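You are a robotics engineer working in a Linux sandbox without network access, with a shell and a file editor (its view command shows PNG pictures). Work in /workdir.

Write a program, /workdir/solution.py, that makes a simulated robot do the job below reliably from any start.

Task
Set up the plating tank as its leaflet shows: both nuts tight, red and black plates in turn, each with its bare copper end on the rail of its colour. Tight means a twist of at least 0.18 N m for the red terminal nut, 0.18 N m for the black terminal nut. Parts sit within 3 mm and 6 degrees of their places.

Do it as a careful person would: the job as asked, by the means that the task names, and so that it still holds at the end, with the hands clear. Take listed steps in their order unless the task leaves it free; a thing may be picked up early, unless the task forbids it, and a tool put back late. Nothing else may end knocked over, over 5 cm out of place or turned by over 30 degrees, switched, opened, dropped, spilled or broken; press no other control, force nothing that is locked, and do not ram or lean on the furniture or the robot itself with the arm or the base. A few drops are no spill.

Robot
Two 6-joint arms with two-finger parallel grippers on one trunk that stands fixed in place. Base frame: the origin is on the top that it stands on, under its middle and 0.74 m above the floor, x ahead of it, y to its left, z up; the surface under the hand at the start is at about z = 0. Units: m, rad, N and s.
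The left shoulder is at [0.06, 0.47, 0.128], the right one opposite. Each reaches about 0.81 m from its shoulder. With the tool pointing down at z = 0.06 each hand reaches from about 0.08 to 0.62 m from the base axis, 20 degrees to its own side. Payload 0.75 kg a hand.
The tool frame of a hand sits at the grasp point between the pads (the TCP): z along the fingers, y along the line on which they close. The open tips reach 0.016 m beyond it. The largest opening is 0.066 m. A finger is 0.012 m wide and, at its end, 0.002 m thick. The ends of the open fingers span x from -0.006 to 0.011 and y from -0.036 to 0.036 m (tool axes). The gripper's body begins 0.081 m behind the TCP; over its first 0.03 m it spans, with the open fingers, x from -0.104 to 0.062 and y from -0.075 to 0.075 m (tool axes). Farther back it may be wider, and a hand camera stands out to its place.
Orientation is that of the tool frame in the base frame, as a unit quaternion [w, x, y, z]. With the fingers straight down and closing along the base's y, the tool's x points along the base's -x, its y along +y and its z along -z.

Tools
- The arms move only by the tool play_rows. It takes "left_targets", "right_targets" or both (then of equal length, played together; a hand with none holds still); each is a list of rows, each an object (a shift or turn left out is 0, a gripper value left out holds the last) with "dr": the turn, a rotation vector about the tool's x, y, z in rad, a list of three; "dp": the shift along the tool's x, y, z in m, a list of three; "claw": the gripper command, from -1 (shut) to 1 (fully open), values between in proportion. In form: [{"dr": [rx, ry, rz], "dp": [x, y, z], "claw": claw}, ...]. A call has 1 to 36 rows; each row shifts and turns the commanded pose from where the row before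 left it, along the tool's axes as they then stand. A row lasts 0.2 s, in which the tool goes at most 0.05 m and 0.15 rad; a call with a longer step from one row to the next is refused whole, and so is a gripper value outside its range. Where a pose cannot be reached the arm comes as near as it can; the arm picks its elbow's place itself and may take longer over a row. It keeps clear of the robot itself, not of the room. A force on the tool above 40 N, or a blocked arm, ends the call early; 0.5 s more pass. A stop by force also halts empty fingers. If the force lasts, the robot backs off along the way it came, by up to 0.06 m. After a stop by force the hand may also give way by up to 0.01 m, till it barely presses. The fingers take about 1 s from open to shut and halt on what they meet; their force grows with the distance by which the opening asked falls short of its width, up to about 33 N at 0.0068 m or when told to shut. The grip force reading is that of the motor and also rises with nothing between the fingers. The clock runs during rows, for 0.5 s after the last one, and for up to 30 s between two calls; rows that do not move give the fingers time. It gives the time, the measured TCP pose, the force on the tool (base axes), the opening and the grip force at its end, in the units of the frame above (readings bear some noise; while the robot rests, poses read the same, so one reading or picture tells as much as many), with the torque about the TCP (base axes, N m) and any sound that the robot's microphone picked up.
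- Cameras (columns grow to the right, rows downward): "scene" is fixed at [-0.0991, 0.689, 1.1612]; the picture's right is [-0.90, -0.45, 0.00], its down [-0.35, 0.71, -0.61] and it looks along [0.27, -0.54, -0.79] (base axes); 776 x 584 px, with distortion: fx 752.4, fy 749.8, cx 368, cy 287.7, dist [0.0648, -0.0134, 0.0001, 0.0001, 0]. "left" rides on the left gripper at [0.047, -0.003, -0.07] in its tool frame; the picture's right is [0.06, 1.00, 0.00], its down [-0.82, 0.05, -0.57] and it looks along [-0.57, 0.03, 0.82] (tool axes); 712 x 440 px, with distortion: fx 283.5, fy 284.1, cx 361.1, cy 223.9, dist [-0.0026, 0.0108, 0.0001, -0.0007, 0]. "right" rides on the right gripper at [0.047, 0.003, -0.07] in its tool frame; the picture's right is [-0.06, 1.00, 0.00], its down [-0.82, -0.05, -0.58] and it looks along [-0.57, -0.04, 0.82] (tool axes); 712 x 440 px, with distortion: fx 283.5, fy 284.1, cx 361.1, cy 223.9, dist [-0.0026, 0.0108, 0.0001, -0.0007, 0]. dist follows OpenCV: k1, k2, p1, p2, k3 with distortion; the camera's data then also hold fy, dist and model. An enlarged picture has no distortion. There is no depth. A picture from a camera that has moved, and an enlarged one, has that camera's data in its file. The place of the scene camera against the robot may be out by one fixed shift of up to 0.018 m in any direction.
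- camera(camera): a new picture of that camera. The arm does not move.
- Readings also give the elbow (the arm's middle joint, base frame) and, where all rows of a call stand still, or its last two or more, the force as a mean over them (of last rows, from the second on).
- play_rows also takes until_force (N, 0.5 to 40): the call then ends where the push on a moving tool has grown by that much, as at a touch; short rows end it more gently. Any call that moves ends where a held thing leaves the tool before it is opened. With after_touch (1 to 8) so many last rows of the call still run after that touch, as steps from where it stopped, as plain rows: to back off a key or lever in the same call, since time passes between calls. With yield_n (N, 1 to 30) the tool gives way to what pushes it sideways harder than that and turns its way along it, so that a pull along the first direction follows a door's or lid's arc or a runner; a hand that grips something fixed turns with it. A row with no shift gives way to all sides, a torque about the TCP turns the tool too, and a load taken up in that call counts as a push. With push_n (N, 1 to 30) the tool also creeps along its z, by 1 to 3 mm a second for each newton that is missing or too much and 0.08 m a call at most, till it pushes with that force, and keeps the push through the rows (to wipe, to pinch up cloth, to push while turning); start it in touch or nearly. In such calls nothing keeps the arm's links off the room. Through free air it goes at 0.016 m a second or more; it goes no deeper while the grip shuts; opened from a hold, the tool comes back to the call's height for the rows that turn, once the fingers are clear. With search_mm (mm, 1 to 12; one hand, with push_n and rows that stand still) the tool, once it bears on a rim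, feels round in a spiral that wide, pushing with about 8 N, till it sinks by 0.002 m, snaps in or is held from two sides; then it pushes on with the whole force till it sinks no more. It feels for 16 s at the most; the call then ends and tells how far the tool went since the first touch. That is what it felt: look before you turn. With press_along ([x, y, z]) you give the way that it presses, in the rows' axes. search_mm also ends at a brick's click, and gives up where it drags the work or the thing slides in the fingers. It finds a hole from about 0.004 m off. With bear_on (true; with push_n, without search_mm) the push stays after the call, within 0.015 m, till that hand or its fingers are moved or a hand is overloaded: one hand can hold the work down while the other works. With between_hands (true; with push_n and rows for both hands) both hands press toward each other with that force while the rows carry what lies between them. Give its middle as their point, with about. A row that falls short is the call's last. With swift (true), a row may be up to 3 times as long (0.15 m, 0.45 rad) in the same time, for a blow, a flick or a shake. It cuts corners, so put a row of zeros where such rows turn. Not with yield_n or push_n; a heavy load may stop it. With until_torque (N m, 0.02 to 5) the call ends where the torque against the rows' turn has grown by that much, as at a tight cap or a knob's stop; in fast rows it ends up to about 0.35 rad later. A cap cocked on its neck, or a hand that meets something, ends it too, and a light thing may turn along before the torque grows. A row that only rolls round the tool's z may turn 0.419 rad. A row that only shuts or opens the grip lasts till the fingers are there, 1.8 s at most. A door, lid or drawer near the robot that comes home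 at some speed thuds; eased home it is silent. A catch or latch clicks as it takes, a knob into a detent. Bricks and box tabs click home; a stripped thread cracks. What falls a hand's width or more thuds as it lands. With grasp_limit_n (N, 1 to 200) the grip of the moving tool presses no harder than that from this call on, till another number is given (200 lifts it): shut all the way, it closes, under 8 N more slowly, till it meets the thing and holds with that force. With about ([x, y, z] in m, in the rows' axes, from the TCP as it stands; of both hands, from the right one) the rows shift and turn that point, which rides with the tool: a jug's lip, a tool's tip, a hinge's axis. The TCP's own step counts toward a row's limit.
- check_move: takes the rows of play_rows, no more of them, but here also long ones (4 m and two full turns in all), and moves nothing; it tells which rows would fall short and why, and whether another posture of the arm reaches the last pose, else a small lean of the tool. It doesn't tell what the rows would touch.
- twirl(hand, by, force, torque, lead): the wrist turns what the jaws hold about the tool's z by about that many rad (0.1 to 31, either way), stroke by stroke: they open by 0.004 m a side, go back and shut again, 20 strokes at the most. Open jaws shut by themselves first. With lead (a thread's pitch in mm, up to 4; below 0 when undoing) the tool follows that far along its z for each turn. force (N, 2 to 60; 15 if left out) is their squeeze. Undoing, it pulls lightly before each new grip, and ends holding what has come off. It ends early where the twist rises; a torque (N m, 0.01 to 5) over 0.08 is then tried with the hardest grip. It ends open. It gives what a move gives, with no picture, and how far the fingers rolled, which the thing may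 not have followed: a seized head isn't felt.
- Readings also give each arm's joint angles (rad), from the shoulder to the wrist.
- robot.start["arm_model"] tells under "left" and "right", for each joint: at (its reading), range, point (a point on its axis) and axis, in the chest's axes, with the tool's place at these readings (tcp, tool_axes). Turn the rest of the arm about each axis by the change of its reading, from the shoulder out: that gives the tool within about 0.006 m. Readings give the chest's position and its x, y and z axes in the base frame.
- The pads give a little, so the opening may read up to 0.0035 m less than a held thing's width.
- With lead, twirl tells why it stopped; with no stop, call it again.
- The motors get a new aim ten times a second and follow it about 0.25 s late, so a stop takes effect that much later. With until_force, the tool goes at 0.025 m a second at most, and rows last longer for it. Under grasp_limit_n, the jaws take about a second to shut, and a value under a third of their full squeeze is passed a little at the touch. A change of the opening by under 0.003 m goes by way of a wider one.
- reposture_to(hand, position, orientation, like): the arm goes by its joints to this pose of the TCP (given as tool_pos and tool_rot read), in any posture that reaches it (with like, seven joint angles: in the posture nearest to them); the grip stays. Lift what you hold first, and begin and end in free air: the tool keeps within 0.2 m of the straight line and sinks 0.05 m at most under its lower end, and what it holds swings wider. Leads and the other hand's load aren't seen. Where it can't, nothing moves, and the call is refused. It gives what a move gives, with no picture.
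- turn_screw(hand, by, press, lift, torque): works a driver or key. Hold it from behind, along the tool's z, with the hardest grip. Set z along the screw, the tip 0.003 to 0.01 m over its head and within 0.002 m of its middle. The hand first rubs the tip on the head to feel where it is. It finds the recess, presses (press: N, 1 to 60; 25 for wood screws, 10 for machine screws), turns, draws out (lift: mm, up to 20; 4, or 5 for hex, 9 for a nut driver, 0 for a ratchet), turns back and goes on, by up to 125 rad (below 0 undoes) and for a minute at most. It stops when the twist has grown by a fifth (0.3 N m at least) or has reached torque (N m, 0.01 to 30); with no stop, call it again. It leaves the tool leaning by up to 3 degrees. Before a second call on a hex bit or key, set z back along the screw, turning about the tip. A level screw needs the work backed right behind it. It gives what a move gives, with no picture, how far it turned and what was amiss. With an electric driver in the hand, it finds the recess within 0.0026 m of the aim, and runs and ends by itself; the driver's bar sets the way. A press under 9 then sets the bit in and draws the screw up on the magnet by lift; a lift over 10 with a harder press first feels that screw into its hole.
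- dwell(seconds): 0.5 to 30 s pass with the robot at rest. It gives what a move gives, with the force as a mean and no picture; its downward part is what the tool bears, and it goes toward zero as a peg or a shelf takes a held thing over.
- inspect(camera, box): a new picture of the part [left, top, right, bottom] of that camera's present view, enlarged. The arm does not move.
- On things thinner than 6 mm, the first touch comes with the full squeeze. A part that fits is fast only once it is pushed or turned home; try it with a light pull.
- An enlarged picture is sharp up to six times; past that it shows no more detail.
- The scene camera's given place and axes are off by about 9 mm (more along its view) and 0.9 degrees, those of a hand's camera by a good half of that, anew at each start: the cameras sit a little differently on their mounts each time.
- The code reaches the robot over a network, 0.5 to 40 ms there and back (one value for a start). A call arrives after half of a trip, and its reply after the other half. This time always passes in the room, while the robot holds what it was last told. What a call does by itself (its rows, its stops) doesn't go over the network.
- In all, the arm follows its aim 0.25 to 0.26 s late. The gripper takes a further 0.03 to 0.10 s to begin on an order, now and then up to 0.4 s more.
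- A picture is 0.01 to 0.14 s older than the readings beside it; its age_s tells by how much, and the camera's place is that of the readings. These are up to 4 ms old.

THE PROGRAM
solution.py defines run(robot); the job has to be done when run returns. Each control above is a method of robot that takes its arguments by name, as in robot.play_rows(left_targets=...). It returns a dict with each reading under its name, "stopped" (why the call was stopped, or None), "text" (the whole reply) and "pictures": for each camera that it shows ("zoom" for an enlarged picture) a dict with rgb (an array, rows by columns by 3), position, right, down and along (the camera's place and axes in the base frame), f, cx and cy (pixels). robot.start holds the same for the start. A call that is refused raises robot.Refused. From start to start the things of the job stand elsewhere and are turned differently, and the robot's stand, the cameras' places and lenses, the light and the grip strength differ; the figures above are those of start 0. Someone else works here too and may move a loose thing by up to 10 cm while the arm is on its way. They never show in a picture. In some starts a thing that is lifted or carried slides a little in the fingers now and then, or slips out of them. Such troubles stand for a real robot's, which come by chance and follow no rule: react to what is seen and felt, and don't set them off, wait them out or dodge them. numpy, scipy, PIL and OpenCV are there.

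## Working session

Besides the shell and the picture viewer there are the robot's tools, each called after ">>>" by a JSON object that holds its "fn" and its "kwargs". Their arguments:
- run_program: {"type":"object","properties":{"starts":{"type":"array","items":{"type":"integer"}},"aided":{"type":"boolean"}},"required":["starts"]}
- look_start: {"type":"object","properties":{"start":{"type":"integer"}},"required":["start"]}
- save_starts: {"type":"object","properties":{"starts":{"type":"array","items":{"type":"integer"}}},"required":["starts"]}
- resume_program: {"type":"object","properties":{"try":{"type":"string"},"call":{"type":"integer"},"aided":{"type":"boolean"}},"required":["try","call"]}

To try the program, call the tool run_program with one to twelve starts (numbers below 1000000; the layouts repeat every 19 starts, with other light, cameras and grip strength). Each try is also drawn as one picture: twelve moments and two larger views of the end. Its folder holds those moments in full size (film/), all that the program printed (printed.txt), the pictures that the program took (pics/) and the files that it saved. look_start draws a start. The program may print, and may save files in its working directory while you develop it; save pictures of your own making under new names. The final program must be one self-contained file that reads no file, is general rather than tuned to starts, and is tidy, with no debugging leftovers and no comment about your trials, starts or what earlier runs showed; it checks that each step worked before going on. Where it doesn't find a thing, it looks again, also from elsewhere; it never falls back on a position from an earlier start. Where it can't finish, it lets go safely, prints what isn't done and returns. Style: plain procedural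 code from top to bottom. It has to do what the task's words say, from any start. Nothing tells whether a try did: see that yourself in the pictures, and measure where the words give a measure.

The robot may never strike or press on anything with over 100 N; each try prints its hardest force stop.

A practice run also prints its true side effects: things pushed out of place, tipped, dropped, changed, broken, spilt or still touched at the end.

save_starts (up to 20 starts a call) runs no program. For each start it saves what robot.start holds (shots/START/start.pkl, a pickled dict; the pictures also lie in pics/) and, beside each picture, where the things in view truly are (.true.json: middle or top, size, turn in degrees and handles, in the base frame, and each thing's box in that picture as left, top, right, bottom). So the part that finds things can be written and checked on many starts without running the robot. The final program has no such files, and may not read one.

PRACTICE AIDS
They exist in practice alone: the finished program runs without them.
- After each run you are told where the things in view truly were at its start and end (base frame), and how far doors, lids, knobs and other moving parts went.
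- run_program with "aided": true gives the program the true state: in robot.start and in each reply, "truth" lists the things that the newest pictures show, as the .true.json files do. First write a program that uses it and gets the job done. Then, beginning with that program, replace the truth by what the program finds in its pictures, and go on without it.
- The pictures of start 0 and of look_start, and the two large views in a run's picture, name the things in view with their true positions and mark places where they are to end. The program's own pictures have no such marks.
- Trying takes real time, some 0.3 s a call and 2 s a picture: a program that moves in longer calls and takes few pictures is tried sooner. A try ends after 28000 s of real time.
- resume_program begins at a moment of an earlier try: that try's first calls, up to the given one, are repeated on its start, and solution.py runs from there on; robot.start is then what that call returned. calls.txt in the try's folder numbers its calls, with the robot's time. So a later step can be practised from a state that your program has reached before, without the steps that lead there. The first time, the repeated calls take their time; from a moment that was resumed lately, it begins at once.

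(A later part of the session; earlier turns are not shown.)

```bash
cd /workdir && cat src/k_steps.py src/l_nuts.py src/m_job.py
```

```text
# ---------------------------------------------------------------- picking and putting

def pinch_frame(grasp):
    return pose(grasp.pinch, grasp.tool[:3, :3])


def play_in_pads(thing, grasp, shift_mm, turn_deg, squared=0.1):
    """The covariance of a held thing that may slide and swivel between the pads, and hardly move across them."""
    frame, spin = adjoint(pinch_frame(grasp)), 1 if thing.kind == 'sparger' else squared
    return frame @ spread(shift_mm * np.array([1, squared, 1]), turn_deg * np.array([squared, 1, spin])) @ frame.T


def take_hold(thing, arm, grasp):
    """Notes a thing as held: the pads have centred and squared it."""
    meant = inv(grasp.tool) @ pinch_frame(grasp)
    free = [1, 0, 1, 0, 1, thing.kind == 'sparger']
    off = between(meant, inv(tool_pose(arm)) @ thing.pose @ pinch_frame(grasp)) * free
    set_pose(thing, meant @ twist(off) @ inv(pinch_frame(grasp)), play_in_pads(thing, grasp, 1.5, 2, 0.3), hand=arm)
    arm.held, arm.grasp = thing, grasp


def better(fit, best):
    """Whether a fit under a looser prior is so much better that the thing must have moved."""
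    if best.surprise > 16:
        return merit(fit) > 0.9 * merit(best)
    return merit(fit) > 1.2 * merit(best) and fit.support > 1.1 * best.support and fit.quality > best.quality + 0.08


def sight_thing(view, thing, doubts, least_quality):
    """Updates a thing from a picture, with the least of these added doubts that lets it fit well.

    Just where it is expected, a smaller share of its outline is proof enough. False if it should show and does not.
    """
    covariance, best = world.covariance, None
    for level, doubt in enumerate(doubts):
        world.covariance = covariance.copy()
        loosen(thing, doubt)
        fit = measure(view, thing, tries=3 * level)
        DEBUG("sight", thing.name, level, fit.quality, fit.seen, fit.support, fit.surprise, (getattr(fit, 'delta', np.zeros(6))*1000).round(1), (np.sqrt(np.diag(fit.covariance))*1000).round())
        if best is None or (better(fit, best) and fit.quality > least_quality):
            best, loosened = fit, world.covariance
        good = best.quality > (0.65 if thing is world.tank else 0.8) and best.surprise < 16
        if good or fit.shown < thing.least_seen / 3:
            break
    found = (best.quality > 0.7 * least_quality and best.seen > thing.least_seen / 3 and merit(best) > 0
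             and not misled(view, thing, best))
    world.covariance = loosened if found else covariance
    if found:
        absorb(best, best.jacobian, best.covariance)
    return found or best.shown < thing.least_seen * (1 if thing is world.tank else 0.5)


def sight_still(view, thing, touched=False):
    """Updates a thing that should be lying still; it is lost if the picture does not show it near its place."""
    doubts, turning = [], {'nut': 4, 'tank': 0.5}.get(thing.kind, 1)
    for shift, turn, tipping in ((0.2, 0.15, 0.02), (2, 1, 0.25), (5, 3, 0.25)):
        scale = np.array([1, 1, 1 if touched else tipping])
        doubts.append(upright_doubt(thing.pose, shift * scale, turn * turning * scale[[2, 2, 0]]))
    if not sight_thing(view, thing, doubts, 0.45):
        thing.pose = None
        raise Trouble(f'the {thing.name} is not where it was')


def note_lost(arm):
    arm.held.pose = arm.held.hand = None
    arm.held = None


def sight_held(view, arm):
    """Updates the held thing, which may have slid in the fingers or out of them."""
    thing, grasp = arm.held, arm.grasp
    if arm.opening < 2 * MM:
        note_lost(arm)
        raise Trouble(f'the {thing.name} has slipped out of the fingers')
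    doubts = [play_in_pads(thing, grasp, *doubt) for doubt in ((0.4, 0.6, 0.2), (2, 4, 0.4), (5, 12, 0.3))]
    if not sight_thing(view, thing, doubts, 0.45):
        raise Trouble(f'the {thing.name} does not show in the fingers as it should')
    slid = between(pinch_frame(grasp), grasp.tool @ thing.pose @ pinch_frame(grasp))
    DEBUG('slid', slid * 1000)
    if norm(slid[:3]) > 5 * MM or norm(slid[3:5]) > 8 * DEG:
        arm.grasp = changed(grasp, tool=inv(thing.pose), final=grasp.final and thing.kind != 'nut')
        raise Trouble(f'the {thing.name} has slid in the fingers')


def over_top(thing, there, tool):
    """How far over a tool pose the fingertips are clear of a thing's top."""
    tips = apply(tool, [(-0.006, 0, 0.016), (0.011, 0, 0.016)])
    return apply(there, thing.shape.corners)[:, 2].max() - tips[:, 2].min() + 0.005


def close_on(thing, arm, grasp):
    """Brings the open fingers round a thing, looking at it on the way down, and shuts them on it."""
    grip(arm, grasp.opening)
    tool = world_pose(thing) @ grasp.tool
    clear = over_top(thing, world_pose(thing), tool)
    travel(arm, column(arm, tool, max(headroom(arm, tool), clear + 0.06))[-1])
    sight_still(take_view(arm), thing)
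    for height in (clear + 0.03, clear):
        descend(arm, world_pose(thing) @ grasp.tool, height, 1.5 * MM)
        sight_still(take_view(arm), thing)
    settle(arm, raised(world_pose(thing) @ grasp.tool, clear), 1 * MM)
    if lower(arm, world_pose(thing) @ grasp.tool, clear) > 3 * MM:
        raise Trouble(f'the fingers were held up over the {thing.name}')
    shut(thing, arm, grasp)


def shut(thing, arm, grasp):
    """Shuts the fingers, which must stop at the thing's width."""
    grip(arm, 0)
    DEBUG('gripped', thing.name, arm.opening * 1000, grasp.width * 1000, between(world_pose(thing) @ grasp.tool, tool_pose(arm)) * 1000, DEV.last[arm.name + '_finger_force'])
    if not -3.5 * MM < arm.opening - grasp.width < 1.5 * MM:
        raise Trouble(f'the fingers did not close on the {thing.name}')


def pick(thing, arm, grasp):
    """Takes a thing up clear of everything and looks at how it sits in the fingers."""
    close_on(thing, arm, grasp)
    thing.pose = thing.origin = world_pose(thing)
    thing.arrived = thing.seated
    if thing.kind == 'plate' and thing.origin[2, 3] < RIM - 5 * MM and tilt_of(thing.origin) < 10 * DEG:
        world.slots.append(thing.origin)
    take_hold(thing, arm, grasp)
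    rise(arm, thing.lift)
    rise(arm, headroom(arm, tool_pose(arm)))
    sight_held(take_view(arm), arm)


def target_of(thing, move):
    return (world.tank.pose @ thing.place if move.spot is None else move.spot) @ move.turn


def tool_for(thing, move):
    return pose(move.nudge) @ target_of(thing, move) @ inv(thing.pose)


def check_aim(move):
    """Looks at the held thing and at what it is to go into."""
    view = take_view(move.arm)
    sight_held(view, move.arm)
    if move.spot is None:
        sight_still(view, world.tank)


def line_up(thing, move, height):
    """Brings the held thing to a height over its target, till a picture shows it in line."""
    for _ in range(4):
        descend(move.arm, tool_for(thing, move), height, 0.6 * MM)
        check_aim(move)
        DEBUG('line_up', thing.name, height * 1000, astray(move.arm, raised(tool_for(thing, move), height)) * 1000)
        if astray(move.arm, raised(tool_for(thing, move), height)) < 0.9 * MM:
            return


def bring(thing, move, carry):
    """Carries the held thing to its target and lowers it till it stands; tells how far over the target that is."""
    arm = move.arm
    entry = thing.entry - move.drop if move.spot is None or thing.kind in STANDS else 4 * MM
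    if carry:
        tool, thing.arrived = tool_for(thing, move), move.spot is None
        travel(arm, column(arm, tool, max(headroom(arm, tool), entry + 0.04))[-1])
        check_aim(move)
        if headroom(arm, tool) > entry + 0.06 or thing.kind == 'nut':
            descend(arm, tool_for(thing, move), entry + 0.025, 2 * MM)
            check_aim(move)
    height = entry + 6 * MM
    line_up(thing, move, height)
    if thing.pause and entry > thing.pause:
        left = lower(arm, raised(tool_for(thing, move), thing.pause), height - thing.pause)
        if left > 3 * MM:
            return left + thing.pause
        height = thing.pause
        line_up(thing, move, height)
    past = 8 * MM if move.spot is not None else 0 if move.drop else thing.past
    return lower(arm, raised(tool_for(thing, move), -past), height + past) - past


def put(thing, move):
    """Lowers the held thing into its target; where it jams, it is lifted and tried again a little to one side."""
    exact, jams = move.spot is None and thing.kind in ('sparger', 'nut'), 0
    for count in range(5):
        move.nudge = rot_z(2.2 * jams) @ [1.2 * MM * (jams > 1), 0, 0]
        left = bring(thing, move, carry=count == 0)
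        aside = norm((world_pose(thing) - pose(move.nudge) @ target_of(thing, move))[:2, 3])
        DEBUG('left', thing.name, left * 1000, between(target_of(thing, move), world_pose(thing)) * 1000)
        if left > (2.5 + 0.4 * count if exact else 5) * MM:
            jams += 1
        elif not exact or aside < (1.3 + 0.25 * count) * MM:
            return
        rise(move.arm, max(thing.entry + 12 * MM - left, 8 * MM))
    raise Trouble(f'the {thing.name} does not go in')


def note_put(thing, move):
    """Notes the held thing as standing where it has been put, and sunk to its seat."""
    there, move.arm.held = inv(world.tank.pose) @ world_pose(thing), None
    if move.spot is None:
        aside = 3 if thing.kind == 'sparger' else 1
        set_pose(thing, raised(there, (thing.place - there)[2, 3]), spread([aside, aside, 1], 1.5), seated=True)
    else:
        set_pose(thing, move.spot, spread(3, 4))


def let_go(thing, arm, grasp):
    """Opens the fingers, takes them up and looks at where the thing has come to rest."""
    grip(arm, grasp.opening)
    rise(arm, max(over_top(thing, world_pose(thing), tool_pose(arm)), 0) + 0.03)
    view = take_view(arm)
    rise(arm, headroom(arm, tool_pose(arm)))
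    if thing.seated:
        sight_still(view, world.tank)
    sight_still(view, thing, touched=True)


# ---------------------------------------------------------------- tightening

THREAD = 6 * MM
PITCH = 1 * MM
NOTCH = 4 * DEG
TIGHT = 0.18


def nut_height(nut):
    """How far a nut on its stud is over the start of the thread."""
    return np.clip((inv(world.tank.pose @ nut.place) @ world_pose(nut))[2, 3], -THREAD, 0)


def on_stud(thing):
    if thing.kind != 'nut' or thing.hand:
        return False
    off = inv(world.tank.pose @ thing.place) @ world_pose(thing)
    return norm(off[:2, 3]) < 7 * MM and abs(off[2, 3]) < 12 * MM and tilt_of(off) < 20 * DEG


def centre_on_stud(nut, height, turn=np.eye(4)):
    set_pose(nut, raised(nut.place, height) @ turn, spread([0.3, 0.3, 0.7], 0.5), seated=True)


def longest_stroke(nut, arm, grasp, height):
    """The longest clockwise stroke that there is room for, at a height over the nut's place: its turns and joints."""
    there = raised(world.tank.pose @ nut.place, height)
    points, body, strokes = around(obstacles(nut), there), hand_solids(grasp.opening)[4:], [[]]
    for angle in np.arange(0, -4 * np.pi, -NOTCH):
        turn = pose(rotation=rot_z(angle))
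        tool = there @ turn @ grasp.tool
        q = joints(arm, tool, 0.15)
        free = q is not None and q[2] > (0.75 if grasp.lean else 0.5) and gaps(body, tool, points).min() > 12 * MM
        if not free or (strokes[-1] and abs(q - strokes[-1][-1][1]).max() > 0.3):
            strokes.append([])
        if free:
            strokes[-1].append((turn, q))
    return max(strokes, key=len)


def sweep(nut, arm, grasp, height):
    """The first turn and the joints of the next stroke."""
    stroke = longest_stroke(nut, arm, grasp, height)
    if len(stroke) < 8:
        raise Trouble(f'there is no room to turn the {nut.name}')
    return stroke[0][0], np.array([q for _, q in stroke])


def follow_stroke(arm, path):
    """Follows a stroke; one that only rolls the hand needs no steps between its ends."""
    follow(arm, path[1:] if np.ptp(path[:, 4]) > 0.01 else [np.r_[path[0, :5], path[-1, 5]]], 0, path[0])


def turn_nut(nut, arm, grasp, path, careful):
    """One stroke with the gripped nut, in short steps once it resists; tells the steps made and the twists felt."""
    path, at, twists = path + arm.q - path[0], 0, []
    while at < len(path) - 1 and len(twists) < 7 and max(twists, default=0) < TIGHT + 0.12:
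        if not twists:
            anchor = tool_pose(arm) @ inv(grasp.tool)
        part = path[at:at + (2 if careful else 11)]
        follow_stroke(arm, part)
        at += len(part) - 1
        felt = arm.twist - np.median(nut.idle or [arm.twist])
        drift = norm((tool_pose(arm) @ inv(grasp.tool) - anchor)[:2, 3])
        careful = careful or felt > 0.08 or drift > 5 * MM
        (twists if careful else nut.idle).append(felt if careful else arm.twist)
        DEBUG('turn', at, arm.twist * 1000, felt * 1000, drift * 1000, arm.opening * 1000, (inv(world.tank.pose) @ tool_pose(arm))[:3, 3] * 1000)
        if careful and (drift > 1.8 * MM or twists[-1] < max(twists) - 0.1):
            break
    return at, twists


def tighten(nut, arm, grasp):
    """Turns a nut, gripped on its stud, down stroke by stroke till the wrist feels it tight."""
    limit, peaks, careful = nut.turned + 70, [], bool(nut.idle)
    turn, path = sweep(nut, arm, grasp, 0)
    while nut.turned < limit and len(peaks) < 8:
        at, twists = turn_nut(nut, arm, grasp, path, careful)
        nut.turned, careful = nut.turned + max(at * NOTCH, 0.5), max(twists, default=0) > 0.08
        if max(twists, default=0) > 0.125:
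            peaks.append(np.mean(sorted(twists)[-2:]))
        grip(arm, grasp.opening)
        follow(arm, [path[at]])
        follow_stroke(arm, path[at::-1])
        centre_on_stud(nut, max(nut_height(nut) - at * NOTCH * PITCH / (2 * np.pi), -THREAD), turn)
        view = take_view(arm)
        sight_still(view, world.tank)
        sight_thing(view, nut, [spread(0.2, 0.2)], 0.45)
        height = nut_height(nut)
        DEBUG('stroke', nut.name, nut.turned, height * 1000, nut.pose[:3, 3] * 1000, np.array(peaks) * 1000)
        if sum(peak > TIGHT + 0.04 for peak in peaks) > 1 or (len(peaks) > 5 and max(peaks) > TIGHT + 0.01):
            if max(-height, nut.turned * PITCH / (2 * np.pi)) < 0.7 * THREAD:
                raise Trouble(f'the {nut.name} binds before it is down')
            return
        turn, path = sweep(nut, arm, grasp, height)
        settle(arm, tool_pose(arm, path[0]))
        shut(nut, arm, grasp)
    raise Trouble(f'the {nut.name} does not come tight')


# ---------------------------------------------------------------- the job

# The leaflet's steps: the things whose names end so.
STEPS = ['sparger', 'rail', 'nut', 'red plate', 'black plate', 'heater', 'probe', 'thermometer']
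# How far (mm) a part may be seen off its place; those that studs and holes locate can only be far off, or not at all.
ALLOWED = {'sparger': 2, 'plate': 2.6, 'rail': 3.5, 'probe': 3.5, 'nut': 4}


def check_place(thing):
    """Notes a thing as set up if it is seen at its place."""
    places = [raised(thing.place, -THREAD * (thing.kind == 'nut')) @ turn for turn in thing.turns]
    place = min(places, key=lambda place: norm(between(place, thing.pose)[3:]))
    off = between(place, thing.pose)
    shift = norm(off[:3] + np.cross(off[3:], thing.shape.corners.mean(0))) / MM
    turn = norm(off[3:5] if thing.round else off[4:] if thing.kind == 'rail' else off[3:]) / DEG
    DEBUG('placed', thing.name, shift, turn, between(thing.place, thing.pose) * 1000)
    # A sparger that is not level has an end on one of the ribs in the tank's floor.
    perched = thing.kind == 'sparger' and tilt_of(thing.pose) > (1 + 0.15 * thing.failures) * DEG
    if shift > min(ALLOWED[thing.kind] + 0.4 * thing.failures, max(ALLOWED[thing.kind], 3)) or turn > 5 or perched:
        raise Trouble(f'the {thing.name} is {shift:.1f} mm and {turn:.0f} degrees off its place')
    thing.done, thing.pose = True, thing.pose if thing.kind in ('sparger', 'plate') else place
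    world.tank.model = tank_shape([part for part in world.things if part.done])


def advance(thing):
    """Takes a thing one move nearer to its place."""
    CHECKPOINT(thing.name)
    move = plan(thing)
    DEBUG('plan', thing.name, move.arm.name, move.grasp.lean, move.grasp.yaw, move.cost, 'direct' if move.spot is None else move.spot[:3, 3] * 1000)
    screwing = thing.kind == 'nut' and move.spot is None
    if screwing:
        move.turn = sweep(thing, move.arm, move.grasp, 0)[0]
    if on_stud(thing):
        centre_on_stud(thing, nut_height(thing), move.turn)
        close_on(thing, move.arm, move.grasp)
    else:
        if not thing.hand:
            pick(thing, move.arm, move.grasp)
        put(thing, move)
        note_put(thing, move)
        thing.idle, thing.turned = [], 0
    if screwing:
        CHECKPOINT(thing.name + ' on stud')
        tighten(thing, move.arm, move.grasp)
    let_go(thing, move.arm, move.grasp)
    if move.spot is None:
        check_place(thing)


def back_off():
    """Takes both hands up out of the work; fingers that grip something standing open a little first."""
    for arm in world.arms:
        if arm.held and arm.opening < 2 * MM:
            note_lost(arm)
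        if headroom(arm, tool_pose(arm)) > 0.01:
            if not arm.held and arm.opening > 2 * MM:
                grip(arm, arm.opening + 6 * MM)
            rise(arm, headroom(arm, tool_pose(arm)))


def attempt(action, *arguments):
    """Does something; after a trouble it says so and backs off. Tells whether all went well."""
    for count, step in enumerate([lambda: action(*arguments)] + [back_off] * 3):
        try:
            step()
            return count == 0
        except Trouble as trouble:
            print(f'Trouble: {trouble}.')
            DEBUG('TROUBLE', str(trouble))
    return False


def next_of(things):
    """Of a step's things, the one in hand, or else the easiest to take."""
    def hardness(thing):
        choices = holds(thing, world_pose(thing), thing.lift, thing.grasps)
        return min(choices[0][0] if choices else 99, 99) // 4 + thing.failures - 20 * world_pose(thing)[2, 3]

    return next((thing for thing in things if thing.hand), None) or min(things, key=hardness)


def do_step(things):
    """Sets up the things of one step, with a look round whenever one is missing; tells whether that worked."""
    doubtful = False
    for _ in range(12 + 2 * len(things)):
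        waiting = [thing for thing in things if not thing.done]
        if not waiting or sum(thing.failures for thing in waiting) > 9:
            break
        if doubtful or any(thing.pose is None for thing in waiting + [world.tank]):
            attempt(survey)
        found = [thing for thing in waiting if thing.pose is not None and world.tank.pose is not None]
        if not found:
            print(f'The {"tank" if world.tank.pose is None else waiting[0].name} is not to be seen.')
            waiting[0].failures += 2
            continue
        if found[0].kind == 'plate' and not any(thing.hand or thing.seated for thing in found):
            share_places(waiting)
        thing = next_of(found)
        failed = not attempt(advance, thing)
        thing.failures += failed
        if failed and thing.hand and thing.failures % 3 == 0:
            empty_hand(thing.hand)
        doubtful = failed and thing.failures > 1 and not thing.hand
        if doubtful and not thing.seated:
            thing.pose = None
    return all(thing.done for thing in things)


def put_back(arm):
    """Returns what a hand holds to where it was picked up."""
    thing = arm.held
    move = Record(arm=arm, grasp=arm.grasp, turn=np.eye(4), drop=0, spot=thing.origin)
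    put(thing, move)
    note_put(thing, move)
    let_go(thing, arm, move.grasp)


def set_down(arm):
    """Lowers what a hand holds by feel onto the roomiest spot of the table, and lets go of it."""
    room = room_on_table(obstacles())[::4, ::4].ravel()
    tools = [(pose(cell + UP * 0.015, pointing(yaw * DEG)), gap)
             for cell, gap in zip(CELLS[::4, ::4].reshape(-1, 3), room) for yaw in (0, 90, 180, 270) if gap > 0.02]
    if not tools:
        raise Trouble(f'there is no room to set the {arm.held.name} down')
    tool = min(tools, key=lambda entry: strain(arm, entry[0], CRUISE) - entry[1] / 0.01)[0]
    travel(arm, column(arm, tool, CRUISE)[-1])
    lower(arm, tool, tool_pose(arm)[2, 3] - tool[2, 3])
    grip(arm, arm.opening + 15 * MM)
    note_lost(arm)
    rise(arm, headroom(arm, tool_pose(arm)))


def empty_hand(arm):
    for way in (put_back, set_down):
        if arm.held:
            attempt(way, arm)


def run(robot):
    set_up(robot)
    parts = [thing for thing in world.things if thing.grasps]
    for step in STEPS:
        if not do_step([thing for thing in parts if thing.name.rstrip(' 1234').endswith(step)]):
            break
    for arm in world.arms:
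        empty_hand(arm)
        attempt(park, arm)
    undone = [thing.name for thing in parts if not thing.done]
    print('Not done: ' + ', '.join(undone) + '.' if undone else 'The tank is set up.')
```

```bash
cd /workdir && cat src/d_vision.py
```

```text
# ---------------------------------------------------------------- pictures

NEAR_BOX = [118, 0, 594, 294]
WIDE_BOX = [0, 0, 712, 440]


def take_view(arm, crop=WIDE_BOX):
    picture = world.robot.inspect(camera=arm.name, box=crop)['pictures']['zoom']
    return Record(arm=arm, q=arm.q, image=picture['rgb'].astype('f4'), size=np.array(picture['rgb'].shape[1::-1]),
                  f=picture['f'], centre=np.array([picture['cx'], picture['cy']]), maps={},
                  fingers=make_shape(finger_solids(arm.opening / MM), step=2))


def camera_pose(view):
    return tool_pose(view.arm, view.q) @ view.arm.eye


def pixels(view, points):
    return points[..., :2] / np.maximum(points[..., 2:], 0.005) * view.f + view.centre


def likeness(rgb, colour):
    """How well pixels match the colours with these indices, from 0 to 1."""
    level = np.log(rgb + 8)
    red, green, blue = level[..., 0], level[..., 1], level[..., 2]
    tone, total = TONE_TABLE[colour], 0
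    for k, value in enumerate((red - green, green - blue, np.maximum(np.maximum(red, green), blue))):
        total = total + np.maximum(abs(value - tone[..., k]) / tone[..., k + 3] - 0.7, 0) ** 2
    return np.exp(-0.5 * total)


def colour_map(view, colour):
    """The likeness of a colour all over a picture; -1 on the fingers and on the border."""
    if colour not in view.maps:
        smooth = cv2.GaussianBlur(view.image, (0, 0), 0.7)
        found = likeness(smooth, colour)
        if colour == COLOUR['grey']:
            # In dim light the tray is as grey as the sparger on it, which is still the darker of the two.
            level = np.log(smooth.max(2) + 8)
            usual = cv2.GaussianBlur(level * found, (0, 0), 12) / (cv2.GaussianBlur(found, (0, 0), 12) + 1e-6)
            found = found * (1 - np.tanh((level - usual - 0.03) / 0.06)) / 2
        found = cv2.GaussianBlur(found, (0, 0), 0.8)
        for solid in view.fingers.solids:
            corners = pixels(view, apply(inv(view.arm.eye), solid.corners)).round().astype('i4')
            cv2.fillConvexPoly(found, cv2.convexHull(corners), -1)
        view.maps[colour] = cv2.rectangle(found, (0, 0), tuple(view.size - 1), -1)
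    return view.maps[colour]


def first_hits(shape, placed, rays):
    """For rays from the camera (z = 1): the depth and the index of the first solid of a shape that they meet."""
    depth, index = np.full(len(rays), np.inf), np.full(len(rays), -1)
    origin, x, y = inv(placed)[:3, 3], rays[:, 0], rays[:, 1]
    for k, solid in enumerate(shape.solids):
        corners = apply(placed, solid.corners)
        flat = corners[:, :2] / np.maximum(corners[:, 2:], 1e-4)
        low, high = flat.min(0), flat.max(0)
        near = np.flatnonzero((x >= low[0]) & (x <= high[0]) & (y >= low[1]) & (y <= high[1]))
        if len(near):
            slope = rays[near] @ (placed[:3, :3] @ solid.planes[:, :3].T) + 1e-12
            cut = -(solid.planes[:, :3] @ origin + solid.planes[:, 3]) / slope
            enter, leave = np.where(slope < 0, cut, 0).max(1), np.where(slope > 0, cut, np.inf).min(1)
            hit = (enter < leave) & (enter < depth[near])
            depth[near[hit]], index[near[hit]] = enter[hit], k
    return depth, index


def scenery(view, but=None):
    """The fingers and the known things outside a thing's own model, each as (shape, pose in the camera's frame)."""
    to_camera = inv(camera_pose(view))
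    return [(view.fingers, inv(view.arm.eye))] + [
        (thing.shape, inv(view.arm.eye) @ thing.pose if thing.hand is view.arm else to_camera @ world_pose(thing))
        for thing in known_things() if thing is not but and not (thing.done and but is world.tank)]


def outline(view, shape, placed, others):
    """The visible edge points of a shape: indices, normals in the picture, lengths as seen and the colours beyond."""
    sight = shape.points - inv(placed)[:3, 3]
    index = np.flatnonzero(((shape.side_a * sight).sum(1) * (shape.side_b * sight).sum(1) < 0)
                           & (shape.colour != COLOUR['blind']))
    points = apply(placed, shape.points[index])
    uv = pixels(view, points)
    inside = (points[:, 2] > 0.01) & (uv > 4).all(1) & (uv < view.size - 5).all(1)
    index, points = index[inside], points[inside]
    normal = np.cross(shape.along[index], sight[index])
    length = shape.length[index] * norm(normal, axis=1) / norm(sight[index], axis=1)
    normal *= np.sign((normal * (shape.side_a + shape.side_b)[index]).sum(1))[:, None]
    normal = (normal @ placed[:3, :3].T)[:, :2]
    normal /= norm(normal, axis=1)[:, None] + 1e-12
    gap = np.c_[normal, np.zeros(len(index))] * 1.5 / view.f
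    rays = np.vstack([points / points[:, 2:] - gap, points / points[:, 2:] + gap])
    depth, own = first_hits(shape, placed, rays)
    colour = np.array([solid.colour for solid in shape.solids] + [-1])[own]
    for other, there in others:
        other_depth, hit = first_hits(other, there, rays)
        nearer = other_depth < depth - 1.0 * MM
        depth[nearer], own[nearer] = other_depth[nearer], -1
        colours = np.array([COLOUR['blind'] if other is view.fingers else solid.colour for solid in other.solids])
        colour[nearer] = colours[hit[nearer]]
    # Steel mirrors what is close behind it, and so shows no edge against that.
    n, clearance = len(index), np.where(shape.colour[index] == COLOUR['steel'], 25 * MM, -4 * MM)
    beyond = colour[n:]
    keep = ((own[:n] == shape.solid[index]) & (beyond != shape.colour[index]) & (beyond != COLOUR['blind'])
            & ((depth[n:] > points[:, 2] + clearance) | (own[n:] >= 0)))
    return index[keep], normal[keep], length[keep], beyond[keep]


def find_edges(view, uv, normal, inner, outer, reach):
    """For each outline point: the offset along its normal to the likeliest edge, and that edge's score."""
    steps = np.arange(-reach - 2, reach + 2.1)
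    line = uv[:, None] + normal[:, None] * steps[:, None]
    tangent = (normal[:, ::-1] * [1, -1])[:, None]
    profile = sum(cv2.remap(view.image, (line + tangent * side).astype('f4'), None, cv2.INTER_LINEAR,
                            borderMode=cv2.BORDER_REPLICATE) for side in (-1.5, 0, 1.5)) / 3
    slope = norm(profile[:, 2:] - profile[:, :-2], axis=2)
    before, here, after = slope[:, :-2], slope[:, 1:-1], slope[:, 2:]
    inner, outer = inner[:, None], outer[:, None]
    beyond = np.where(outer >= 0, likeness(profile[:, 4:], outer), 1)
    beyond *= np.where(inner < COLOUR['grey'], 1 - 0.7 * likeness(profile[:, 4:], inner), 1)
    beyond *= (inner != COLOUR['pit']) | (profile[:, :-4].sum(2) < 0.8 * profile[:, 4:].sum(2))
    # In shadow a surface is darker than its tone, and its edges are weaker.
    gain = np.clip(90 / profile.mean((1, 2), keepdims=True), 1, 2)
    own = np.maximum(likeness(profile[:, :-4], inner), likeness(profile[:, :-4] * gain, inner))
    score = here / (here + 25 / gain[:, 0]) * own * (0.15 * (inner != COLOUR['pit']) + 0.85 * beyond)
    score *= ((here >= before) & (here > after) & (here > 7)) * np.exp(-0.7 * (steps[2:-2] / reach) ** 2)
    best = np.arange(len(uv)), score.argmax(1)
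    curve = before[best] - 2 * here[best] + after[best] - 1e-6
    return steps[2:-2][best[1]] + np.clip(0.5 * (before[best] - after[best]) / curve, -0.5, 0.5), score[best]


def find_dots(view, uv, reach):
    """For each of these places: the way to the likeliest small dark spot, and that spot's score."""
    if 'dots' not in view.maps:
        down, right = np.gradient(cv2.GaussianBlur(np.log(view.image.sum(2) + 24), (0, 0), 1.0))
        (yy, xy), xx = np.gradient(down), np.gradient(right, axis=1)
        view.maps['dots'] = np.maximum(xx + yy - np.hypot(xx - yy, 2 * xy), 0)
    ways = np.mgrid[-reach:reach + 0.1:0.5, -reach:reach + 0.1:0.5].reshape(2, -1).T
    found = cv2.remap(view.maps['dots'], (uv[:, None] + ways).astype('f4'), None, cv2.INTER_CUBIC)
    found *= np.exp(-0.7 * (ways ** 2).sum(1) / reach ** 2)
    top = found.max(1, keepdims=True)
    weights = np.maximum(found - 0.6 * top, 1e-9) * (norm(ways - ways[found.argmax(1), None], axis=2) < 2)
    return weights @ ways / weights.sum(1, keepdims=True), 6 * top[:, 0]


def fit_shape(view, shape, start, expected, covariance, others, reaches=(9, 5, 3, 3)):
    """Fits a shape's pose in the camera's frame to a picture, given a prior, with edges sought so many pixels wide.

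    It tells the lengths of outline that should show (shown) and that do (seen; with steel and holes: support), their
    ratio (quality), how closely they fit (snug), and the squared standard distance from the prior (surprise).
    """
    placed, prior = start, inv(covariance)
    for turn, reach in enumerate(reaches):
        if turn % 2 == 0:
            index, normal, length, beyond = outline(view, shape, placed, others)
            points = shape.points[index]
            if len(index) < 8:
                return Record(placed=placed, quality=0.0, seen=0.0, support=0.0, shown=0.0, snug=0.0, surprise=0.0)
        uv = pixels(view, apply(placed, points))
        offset, score = find_edges(view, uv, normal, shape.colour[index], beyond, reach)
        dots = shape.colour[index] == COLOUR['dot']
        if dots.any():
            ways, score[dots] = find_dots(view, pixels(view, apply(placed, shape.middles[index[dots]])), reach)
            offset[dots] = (ways * normal[dots]).sum(1)
        target = uv + normal * offset[:, None]
        trust = np.minimum(score / 0.3, 1) * (score > 0.04) * np.minimum(length / (3 * MM), 1) * (1 + 7 * dots)
        for step in range(5):
            there = apply(placed, points)
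            miss = ((target - pixels(view, there)) * normal).sum(1)
            pull = np.c_[normal, -(normal * there[:, :2]).sum(1) / there[:, 2]] * view.f / there[:, 2:] @ placed[:3, :3]
            jacobian = np.c_[pull, np.cross(points, pull)]
            weight = trust / (1 + (miss / max(0.7, reach / 2 * 0.7 ** step)) ** 2) ** 2
            information = jacobian.T @ (jacobian * weight[:, None])
            gradient = jacobian.T @ (weight * miss) - prior @ between(expected, placed)
            placed = placed @ twist(np.linalg.solve(information + prior, gradient))
    agrees = (abs(miss) < np.maximum(1.2, 0.55 * MM * view.f / there[:, 2])) & (score > 0.08)
    snug = np.average(np.exp(-miss ** 2) * agrees, weights=length * (shape.colour[index] != COLOUR['steel']) + 1e-9)
    support = (length * (1 + 3 * dots))[agrees].sum()
    length = length * ((shape.colour[index] < COLOUR['steel']) + 4 * dots * agrees)
    seen, shown, delta = length[agrees].sum(), length.sum(), between(expected, placed)
    return Record(placed=placed, information=information, delta=delta, surprise=delta @ prior @ delta, snug=snug,
                  support=support, quality=seen / (shown + 1e-9), seen=seen, shown=shown, uv=pixels(view, there), ok=agrees, index=index, miss=miss, mm=there[:, 2] / view.f / MM, score=score, beyond=beyond)


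def mark_scores(view, marks, rotations, positions):
    """How well colour marks agree with a picture, for arrays of poses in the camera's frame."""
    total = 1
    for colour, points, wanted in marks:
        there = (points @ np.swapaxes(rotations, -1, -2).astype('f4')) + positions[..., None, :].astype('f4')
        scale = np.float32(view.f) / np.maximum(there[..., 2], 0.005)
        u, v = (np.clip(there[..., k] * scale + np.float32(view.centre[k] + 0.5), 0, view.size[k] - 1).astype('i4')
                for k in (0, 1))
        value = colour_map(view, colour)[v, u]
        agreement = np.where(value < 0, 0.4, value if wanted else 1 - value).mean(-1)
        total = total * (0.05 + 0.95 * agreement if wanted else 0.25 + 0.75 * agreement)
    return total


# ---------------------------------------------------------------- the filter

# The state holds six errors each for an arm's joints, its shoulder's pose and its camera's; then six for each thing.
ARM_STATES = 18


def known_things():
    return [thing for thing in world.things
            if thing.pose is not None and not (thing.seated and world.tank.pose is None)]


def world_pose(thing):
    if thing.hand:
        return tool_pose(thing.hand) @ thing.pose
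    return world.tank.pose @ thing.pose if thing.seated else thing.pose


def set_pose(thing, matrix, covariance, hand=None, seated=False):
    """Starts a thing's estimate anew: in the base frame, in the frame of the hand that holds it, or in the tank's."""
    thing.pose, thing.hand, thing.seated = matrix, hand, seated
    world.covariance[thing.slot, :] = 0
    world.covariance[:, thing.slot] = 0
    world.covariance[thing.slot, thing.slot] = covariance


def loosen(thing, covariance):
    world.covariance[thing.slot, thing.slot] += covariance


def expect(view, thing):
    """A thing's pose in the camera's frame, its Jacobian over the filter's state and its covariance.

    With no thing, these are the fingers'.
    """
    arm = view.arm
    jacobian = np.zeros((6, len(world.covariance)))
    if thing is None:
        placed = inv(arm.eye)
    elif thing.hand is arm:
        placed = inv(arm.eye) @ thing.pose
    else:
        placed = inv(camera_pose(view)) @ world_pose(thing)
        to_thing = -adjoint(inv(world_pose(thing)) @ arm.base)
        jacobian[:, arm.first:arm.first + 6] = to_thing @ chain(arm, view.q + arm.offset)[1]
        jacobian[:, arm.first + 6:arm.first + 12] = to_thing @ adjoint(pose(arm.shoulder))
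        if thing.seated:
            jacobian[:, world.tank.slot] = adjoint(inv(thing.pose))
    jacobian[:, arm.first + 12:arm.first + 18] = -adjoint(inv(placed))
    if thing is not None:
        jacobian[:, thing.slot] = np.eye(6)
    doubt, distance = jacobian @ world.covariance @ jacobian.T, norm(placed[:3, 3])
    doubt += 0.01 * np.diag(np.diag(doubt)) + spread(0.15 + 6 * distance ** 2, 0.05 + 0.5 * distance)
    return placed, jacobian, doubt


def absorb(fit, jacobian, covariance):
    """Takes a fit into the filter."""
    link = world.covariance @ jacobian.T
    change = link @ np.linalg.solve(covariance, fit.delta)
    gain = fit.information @ inv(np.eye(6) + covariance @ fit.information)
    world.covariance -= link @ (gain + gain.T) @ link.T / 2
    for arm in world.arms:
        offset, base, eye = change[arm.first:arm.first + ARM_STATES].reshape(3, 6)
        arm.offset = arm.offset + offset
        arm.base = arm.base @ pose(arm.shoulder) @ twist(base) @ pose(-arm.shoulder)
        arm.eye = arm.eye @ twist(eye)
    for thing in world.things:
        if thing.pose is not None:
            thing.pose = thing.pose @ twist(change[thing.slot])
```

```bash
cd /workdir && cat src/e_find.py z_dev.py z_e8.py final.py lg.sh
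```

```text
# ---------------------------------------------------------------- finding things

# The plates' rack and the probes' holder (mm): how far they go on past the last part, half their width, their height.
STANDS = {'plate': (22, 52, 80), 'probe': (24, 18, 45)}
CELL = 5 * MM
CELLS = np.stack(np.meshgrid(np.arange(0, 0.66, CELL), np.arange(-0.6, 0.6, CELL), 0.0, indexing='ij'), -1)[:, :, 0]


def climb(view, shape, start, covariance, rounds=(1, 0.6, 0.3, 0.15), count=150):
    """Shifts and turns a pose at random, within a covariance, toward a better mark score."""
    root, best, top = np.linalg.cholesky(covariance), start, 0
    for scale in rounds:
        steps = world.random.standard_normal((count, 6)) @ root.T * scale
        steps[0] = 0
        turn = np.cross(np.eye(3), steps[:, None, 3:])
        rotations = best[:3, :3] @ (np.eye(3) + turn + turn @ turn / 2)
        scores = mark_scores(view, shape.marks, rotations, apply(best, steps[:, :3]))
        best, top = best @ twist(steps[scores.argmax()]), scores.max()
    return best, top


def measure(view, thing, tries=0):
    """Fits a thing near where it is expected; tries adds wider searches within its uncertainty."""
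    shape = view.fingers if thing is None else thing.model
    expected, jacobian, covariance = expect(view, thing)
    others = [] if thing is None else scenery(view, thing)
    best = fit_shape(view, shape, expected, expected, covariance, others)
    shown = best.shown
    for count in range(tries):
        if best.quality > 0.9:
            break
        if shape.marks and count % 2:
            start, reaches = climb(view, shape, expected, covariance, count=400)[0], (14, 9, 5, 3, 3)
        else:
            start = expected @ twist(np.linalg.cholesky(covariance) @ world.random.standard_normal(6) * (count > 0))
            reaches = (25, 18, 12, 8, 5, 3, 3) if thing else (60, 40, 25, 14, 9, 5, 3)
        fit = fit_shape(view, shape, start, expected, covariance, others, reaches)
        if merit(fit) > 1.03 * merit(best):
            best = fit
    best.jacobian, best.covariance, best.shown = jacobian, covariance, shown
    return best


def merit(fit):
    return fit.quality * fit.support * (fit.surprise < 30)


def credible(fit, thing):
    return fit.quality > thing.least_quality and fit.seen > thing.least_seen and fit.surprise < 30


def own_colour(view, thing, placed):
    """How well a picture shows a thing's chief colour where a pose in the camera's frame puts it; 0.4 out of view."""
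    return mark_scores(view, thing.shape.marks[:1], placed[:3, :3], placed[:3, 3])


def misled(view, thing, fit):
    """Whether a poor fit has caught on the wrong edges: the thing's colour is missing, or it lies farther along."""
    if not thing.grasps or thing.hand or fit.quality > 0.8 or (thing.seated and thing.kind == 'probe'):
        return False
    shifts = np.arange(-100, 101, 4) * MM
    scores = mark_scores(view, thing.shape.marks, fit.placed[:3, :3], apply(fit.placed, shifts[:, None] * [1, 0, 0]))
    gain = scores.max() / scores[abs(shifts) < 5 * MM].max()
    return (own_colour(view, thing, fit.placed) < 0.2
            or (thing.kind in ('sparger', 'rail') and gain > 1.8 + 1.2 * thing.seated + 0.3 * thing.failures))


def track(view, thing, tries=0):
    """Updates a thing from a picture if it shows there as expected."""
    fit = measure(view, thing, tries)
    DEBUG_IF(fit.seen) and DEBUG("track", thing.name, view.arm.name, fit.quality, fit.seen, fit.surprise, (fit.delta*1000).round(), (np.sqrt(np.diag(fit.covariance))*1000).round())
    found = credible(fit, thing) and not misled(view, thing, fit)
    if found:
        absorb(fit, fit.jacobian, fit.covariance)
    return found


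def calibrate_eye(views):
    """Finds the camera's place on the hand from the fingers, which stay dark while the background changes."""
    view = changed(views[0], image=np.max([view.image for view in views], axis=0))
    fit = measure(view, None, tries=25)
    if fit.quality < 0.75:
        raise Trouble(f'the {view.arm.name} camera does not show its fingers')
    absorb(fit, fit.jacobian, fit.covariance)


def guesses(view, thing, rest):
    """Poses (score, base frame) in a rest at which the thing's marks match a picture."""
    shape, camera = thing.shape, camera_pose(view)
    colour, anchor = shape.marks[0][0], rest.rotation @ shape.marks[0][1][0]
    height = rest.level + rest.height + anchor[2]
    step = max(2, round(thing.grain * view.f / (camera[2, 3] - height)))
    uv = np.argwhere(colour_map(view, colour)[::step, ::step] > 0.35)[:, ::-1] * step
    rays = np.c_[(uv - view.centre) / view.f, np.ones(len(uv))]
    sight = rays @ camera[:3, :3].T
    depth = (height - camera[2, 3]) / np.minimum(sight[:, 2], -1e-6)
    spots = camera[:3, 3] + sight * depth[:, None]
    keep = (spots[:, 0] > -0.02) & (spots[:, 0] < 0.72) & (abs(spots[:, 1]) < 0.8) & (depth > 0)
    if rest.level:
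        keep &= (abs(apply(inv(world.tank.pose), spots)[:, :2]) < [0.135, 0.07]).all(1)
    stands = [(stand, inv(camera) @ there) for kind, stand, there in world.stands if kind != thing.kind]
    for other, there in scenery(view, thing) + stands:
        other_depth, hit = first_hits(other, there, rays)
        keep &= (hit < 0) | (other_depth > depth + (3 if rest.level else 12) * MM)
    spots = world.random.permutation(spots[keep])[:4000]
    if not len(spots):
        return []
    turns = np.array([rot_z(yaw * DEG) for yaw in rest.yaws])
    to_camera = inv(camera)
    rotations = to_camera[:3, :3] @ turns @ rest.rotation
    scores = np.vstack([mark_scores(view, shape.marks, rotations, apply(to_camera, part[:, None] - turns @ anchor))
                        for part in np.array_split(spots, 1 + len(spots) * len(turns) // 20000)])
    found = []
    while len(found) < 8 and scores.max() > 0.06:
        spot, yaw = np.unravel_index(scores.argmax(), scores.shape)
        found.append((scores.max(), pose(spots[spot] - turns[yaw] @ anchor, turns[yaw] @ rest.rotation)))
        alike = turns[:, :, 0] @ turns[yaw, :, 0] > np.cos(25 * DEG)
        scores[np.ix_(norm(spots - spots[spot], axis=1) < 12 * MM, alike)] = 0
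    return found


def upright_doubt(matrix, shift_mm, turn_deg):
    """The covariance of a pose from its standard deviations along and about the axes of its parent frame."""
    to_thing = adjoint(pose(rotation=matrix[:3, :3].T))
    return to_thing @ spread(shift_mm, turn_deg) @ to_thing.T


def rest_covariance(rest):
    turns = np.r_[np.ones(2) * rest.tilt_doubt, 8]
    return upright_doubt(pose(rotation=rest.rotation), [15, 15, rest.height_doubt], turns)


def detect(views, thing, rests):
    """Searches pictures for a thing in any of these rests and starts its estimate at the best match."""
    thing.pose, thing.hand, thing.seated, candidates, best = None, None, False, [], None
    for view in views:
        to_camera = inv(camera_pose(view))
        for rest in rests:
            for score, matrix in guesses(view, thing, rest):
                doubt = spread(2, 1) + rest_covariance(rest) / 4
                start, score = climb(view, thing.shape, to_camera @ matrix, doubt)
                candidates.append((score, view, rest, matrix, start))
    candidates.sort(key=lambda candidate: -candidate[0])
    for score, view, rest, matrix, start in candidates[:60 if len(rests) > 2 else 20]:
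        if best and best[0] > 0.9 * score ** 0.3:
            break
        set_pose(thing, matrix, rest_covariance(rest))
        expected, jacobian, covariance = expect(view, thing)
        fit = fit_shape(view, thing.model, start, expected, covariance, scenery(view, thing))
        worth = fit.snug * rest.odds * score ** 0.3 * min(1, fit.seen / thing.least_seen / 2)
        DEBUG('cand', thing.name, score, tilt_of(matrix)/DEG, fit.snug, fit.quality, fit.seen, getattr(fit,'surprise',0), matrix[:3, 3])
        spot = (camera_pose(view) @ fit.placed)[:3, 3]
        taken = any(other is not thing and other.kind == thing.kind and norm(world_pose(other)[:3, 3] - spot) < 10 * MM
                    for other in known_things())
        if credible(fit, thing) and not taken and worth > (best[0] if best else 0.25):
            best = worth, view, rest, matrix, fit, jacobian, covariance
    thing.pose = None
    if best is None:
        return False
    worth, view, rest, matrix, fit, jacobian, covariance = best
    set_pose(thing, matrix, rest_covariance(rest))
    absorb(fit, jacobian, covariance)
    DEBUG('found', thing.name, worth, fit.quality, fit.seen)
    for other in views:
        if other is not view and thing.kind != 'leaflet':
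            track(other, thing, tries=8 if thing is world.tank else 2)
    return True


def note_stands(kind):
    """Puts a box where the upright things of a kind stand in a row: the plates' rack or the probes' holder."""
    spots = np.array([thing.pose[:3, 3] for thing in world.things if thing.kind == kind and thing.pose is not None
                      and not thing.seated and thing.hand is None and tilt_of(thing.pose) < 15 * DEG])
    if len(spots) == sum(thing.kind == kind for thing in world.things):
        half_length, half_width, height = STANDS[kind]
        middle = spots.mean(0) * [1, 1, 0]
        along = np.linalg.svd((spots - middle)[:, :2])[2][0]
        reach = (spots - middle)[:, :2] @ along / MM
        shape = make_shape([('white', box(reach.min() - half_length, reach.max() + half_length, -half_width, half_width,
                                          0, height))])
        world.stands = [stand for stand in world.stands if stand[0] != kind]
        world.stands.append((kind, shape, pose(middle, rot_z(np.arctan2(along[1], along[0])))))


def find_things(views):
    """Searches pictures for all things whose places are not known; one that was lifted may lie on or in the tank."""
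    for thing in world.things:
        rests = [rest for rest in thing.rests if not rest.fallen or thing.failures or thing.origin is not None]
        if thing.origin is not None:
            rests += [changed(rest, level=level, odds=0.9 * rest.odds) for rest in rests for level in (RIM, TANK_FLOOR)]
        if thing.pose is None and detect(views, thing, rests) and thing.kind in STANDS:
            note_stands(thing.kind)


def map_table(views):
    """Marks the cells of the table that have its own colour in at least one picture."""
    world.bare = np.zeros(CELLS.shape[:2], bool)
    for arm in world.arms:
        tints = []
        for view in (view for view in views if view.arm is arm):
            uv = pixels(view, apply(inv(camera_pose(view)), CELLS)).astype('f4')
            level = np.log(cv2.remap(cv2.blur(view.image, (3, 3)), uv, None, cv2.INTER_LINEAR) + 8)
            shown = cv2.remap(colour_map(view, COLOUR['white']) + 1, uv, None, cv2.INTER_NEAREST) > 0.5
            tints.append(np.where(shown, level[..., 0] - level[..., 2], np.nan))
        world.bare |= (abs(np.array(tints) - np.nanpercentile(tints, 30)) < 0.09).any(0)


import pickle, time, os, copy
np.set_printoptions(precision=4, suppress=True, linewidth=200)
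LOGF=None; DEV=Record(calls=0,t=0,pics=0)
def DEBUG(tag,*a):
    global LOGF
    if LOGF is None: LOGF=open('debug.txt','w',buffering=1)
    print(tag,*[(np.round(x,2) if np.ndim(x)==0 else np.round(x,1)) if not isinstance(x,str) else x for x in a],file=LOGF)
class Counter:
    def __init__(s,r): s.r=r; s.start=r.start; s.Refused=r.Refused
    def __getattr__(s,n):
        def call(**k):
            out=getattr(s.r,n)(**k); DEV.calls+=1; DEV.t=out.get('t',DEV.t); DEV.last=out
            if out.get('stopped'): DEBUG('STOP',n,DEV.calls,out['text'][:300])
            return out
        return call
def STATE():
    ix=lambda x,L: None if x is None else [x is y for y in L].index(True)
    return dict(cov=world.covariance.astype('f8'),slots=list(world.slots),stands=[(k,s.corners,m) for k,s,m in world.stands[3:]],
      things=[dict(pose=t.pose,hand=ix(t.hand,world.arms),seated=t.seated,done=t.done,place=t.place,origin=t.origin,failures=t.failures,arrived=t.arrived,idle=list(t.idle),turned=t.turned) for t in world.things],
      arms=[{k:(ix(v,world.things) if k=='held' else v) for k,v in vars(a).items()} for a in world.arms],bare=None if world.bare is None else np.packbits(world.bare),calls=DEV.calls)
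def RESTORE(S):
    world.covariance=S['cov'].copy(); world.slots=list(S['slots']); world.stands=world.stands[:3]+[(k,make_shape([('white',c/MM)]),m) for k,c,m in S['stands']]
    world.bare=None if S['bare'] is None else np.unpackbits(S['bare'])[:CELLS[...,0].size].reshape(CELLS.shape[:2])>0
    for t,d in zip(world.things,S['things']):
        vars(t).update(d); t.hand=None if d['hand'] is None else world.arms[d['hand']]
    for a,d in zip(world.arms,S['arms']):
        vars(a).update(d); a.held=None if d['held'] is None else world.things[d['held']]
    DEV.calls=S['calls']; key=tuple(t.name for t in world.things if t.done)
    if key!=getattr(world,'mkey',None) or True: world.tank.model=tank_shape([t for t in world.things if t.done]); world.mkey=key
def CHECKPOINT(name):
    DEBUG('=====',name,'call',DEV.calls,'t',DEV.t,'cpu',time.process_time()); os.makedirs('st',exist_ok=True); pickle.dump(STATE(),open(f'st/c{DEV.calls}.pkl','wb'))
_take_view=take_view
def take_view(arm,crop=WIDE_BOX):
    v=_take_view(arm,crop); DEV.pics+=1; os.makedirs('st',exist_ok=True); DEBUG('view',DEV.pics,arm.name,'call',DEV.calls,tool_pose(arm)[:3,3]*1000)
    pickle.dump(dict(S=STATE(),arm=arm.name,q=v.q,opening=arm.opening,f=v.f,c=v.centre,png=cv2.imencode('.png',v.image.astype('u1'))[1]),open(f'st/v{DEV.pics}.pkl','wb'))
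    return v
DEBUG_IF=bool
_run=run
def run(robot):
    _run(Counter(robot)); DEBUG('END','t',DEV.t,'cpu',time.process_time())
    for arm in world.arms:
        if not arm.held and world.tank.pose is not None:
            attempt(grip,arm,WIDE_OPEN); attempt(view_of,arm,world.tank.pose[:3,3],0.3); attempt(park,arm)
# builds the final file from src
import glob,re,ast,sys
s=''.join(open(f).read() for f in sorted(glob.glob('/workdir/src/[a-y]_*.py')))
s=s.replace(", uv=pixels(view, there), ok=agrees, index=index, miss=miss, mm=there[:, 2] / view.f / MM, score=score, beyond=beyond)",")")
L=[l for l in s.split('\n') if not re.match(r'\s*(DEBUG|CHECKPOINT)',l) and not l.endswith('# DEV')]
s=re.sub(r'\n{4,}','\n\n\n','\n'.join(L)).rstrip('\n')+'\n'
assert not re.search('DEBUG|CHECKPOINT|DEV',s)
open(sys.argv[1] if len(sys.argv)>1 else '/workdir/solution.py','w').write(s)
T=ast.parse(s)
for i,l in enumerate(s.split('\n')):
    if len(l)>120 or l!=l.rstrip(): print('long',i+1,len(l))
names=[n.id for n in ast.walk(T) if isinstance(n,ast.Name) and isinstance(n.ctx,ast.Load)]
top=[n.name for n in T.body if isinstance(n,(ast.FunctionDef,ast.ClassDef))]+[t.id for n in T.body if isinstance(n,ast.Assign) for t in n.targets if isinstance(t,ast.Name)]+[a.asname or a.name for n in T.body if isinstance(n,(ast.Import,ast.ImportFrom)) for a in n.names]
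print('unused top',[n for n in top if n not in names]); print('twice',{n for n in top if top.count(n)>1})
import builtins
for f in T.body:
    if isinstance(f,ast.FunctionDef):
        st={n.id for n in ast.walk(f) if isinstance(n,ast.Name) and isinstance(n.ctx,ast.Store)}|{a.arg for n in ast.walk(f) if isinstance(n,ast.arguments) for a in n.args+([n.vararg] if n.vararg else [])+([n.kwarg] if n.kwarg else [])}|{n.name for n in ast.walk(f) if isinstance(n,(ast.ExceptHandler,ast.FunctionDef)) and n.name and n is not f}
        ld={n.id for n in ast.walk(f) if isinstance(n,ast.Name) and isinstance(n.ctx,ast.Load)}
        if st-ld-{'_'}: print(f.name,'unused',st-ld-{'_'})
        if ld-st-set(top)-set(dir(builtins)): print(f.name,'UNDEFINED',ld-st-set(top)-set(dir(builtins)))
        if st&set(top): print(f.name,'shadows',st&set(top))
print(len(s.split('\n')),'lines')
#!/bin/bash
# lg.sh run pattern-from count [extra-tags]: log lines from the first match
[[ $1 == *_* ]] && f=/workdir/runs/$1/debug.txt || f=$(ls -d /workdir/runs/*_start$1 | tail -1)/debug.txt
n=$(grep -nE "$2" $f | sed -n "${5:-1}p" | cut -d: -f1)
tail -n +$n $f | grep -E "^(=====|plan|left|placed|TROUBLE|STOP|gripped|view|stroke|END${4:+|$4})" | head -${3:-30} | sed -E 's/ +/ /g; s/\[ /[/g' | cut -c1-${W:-140}
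```

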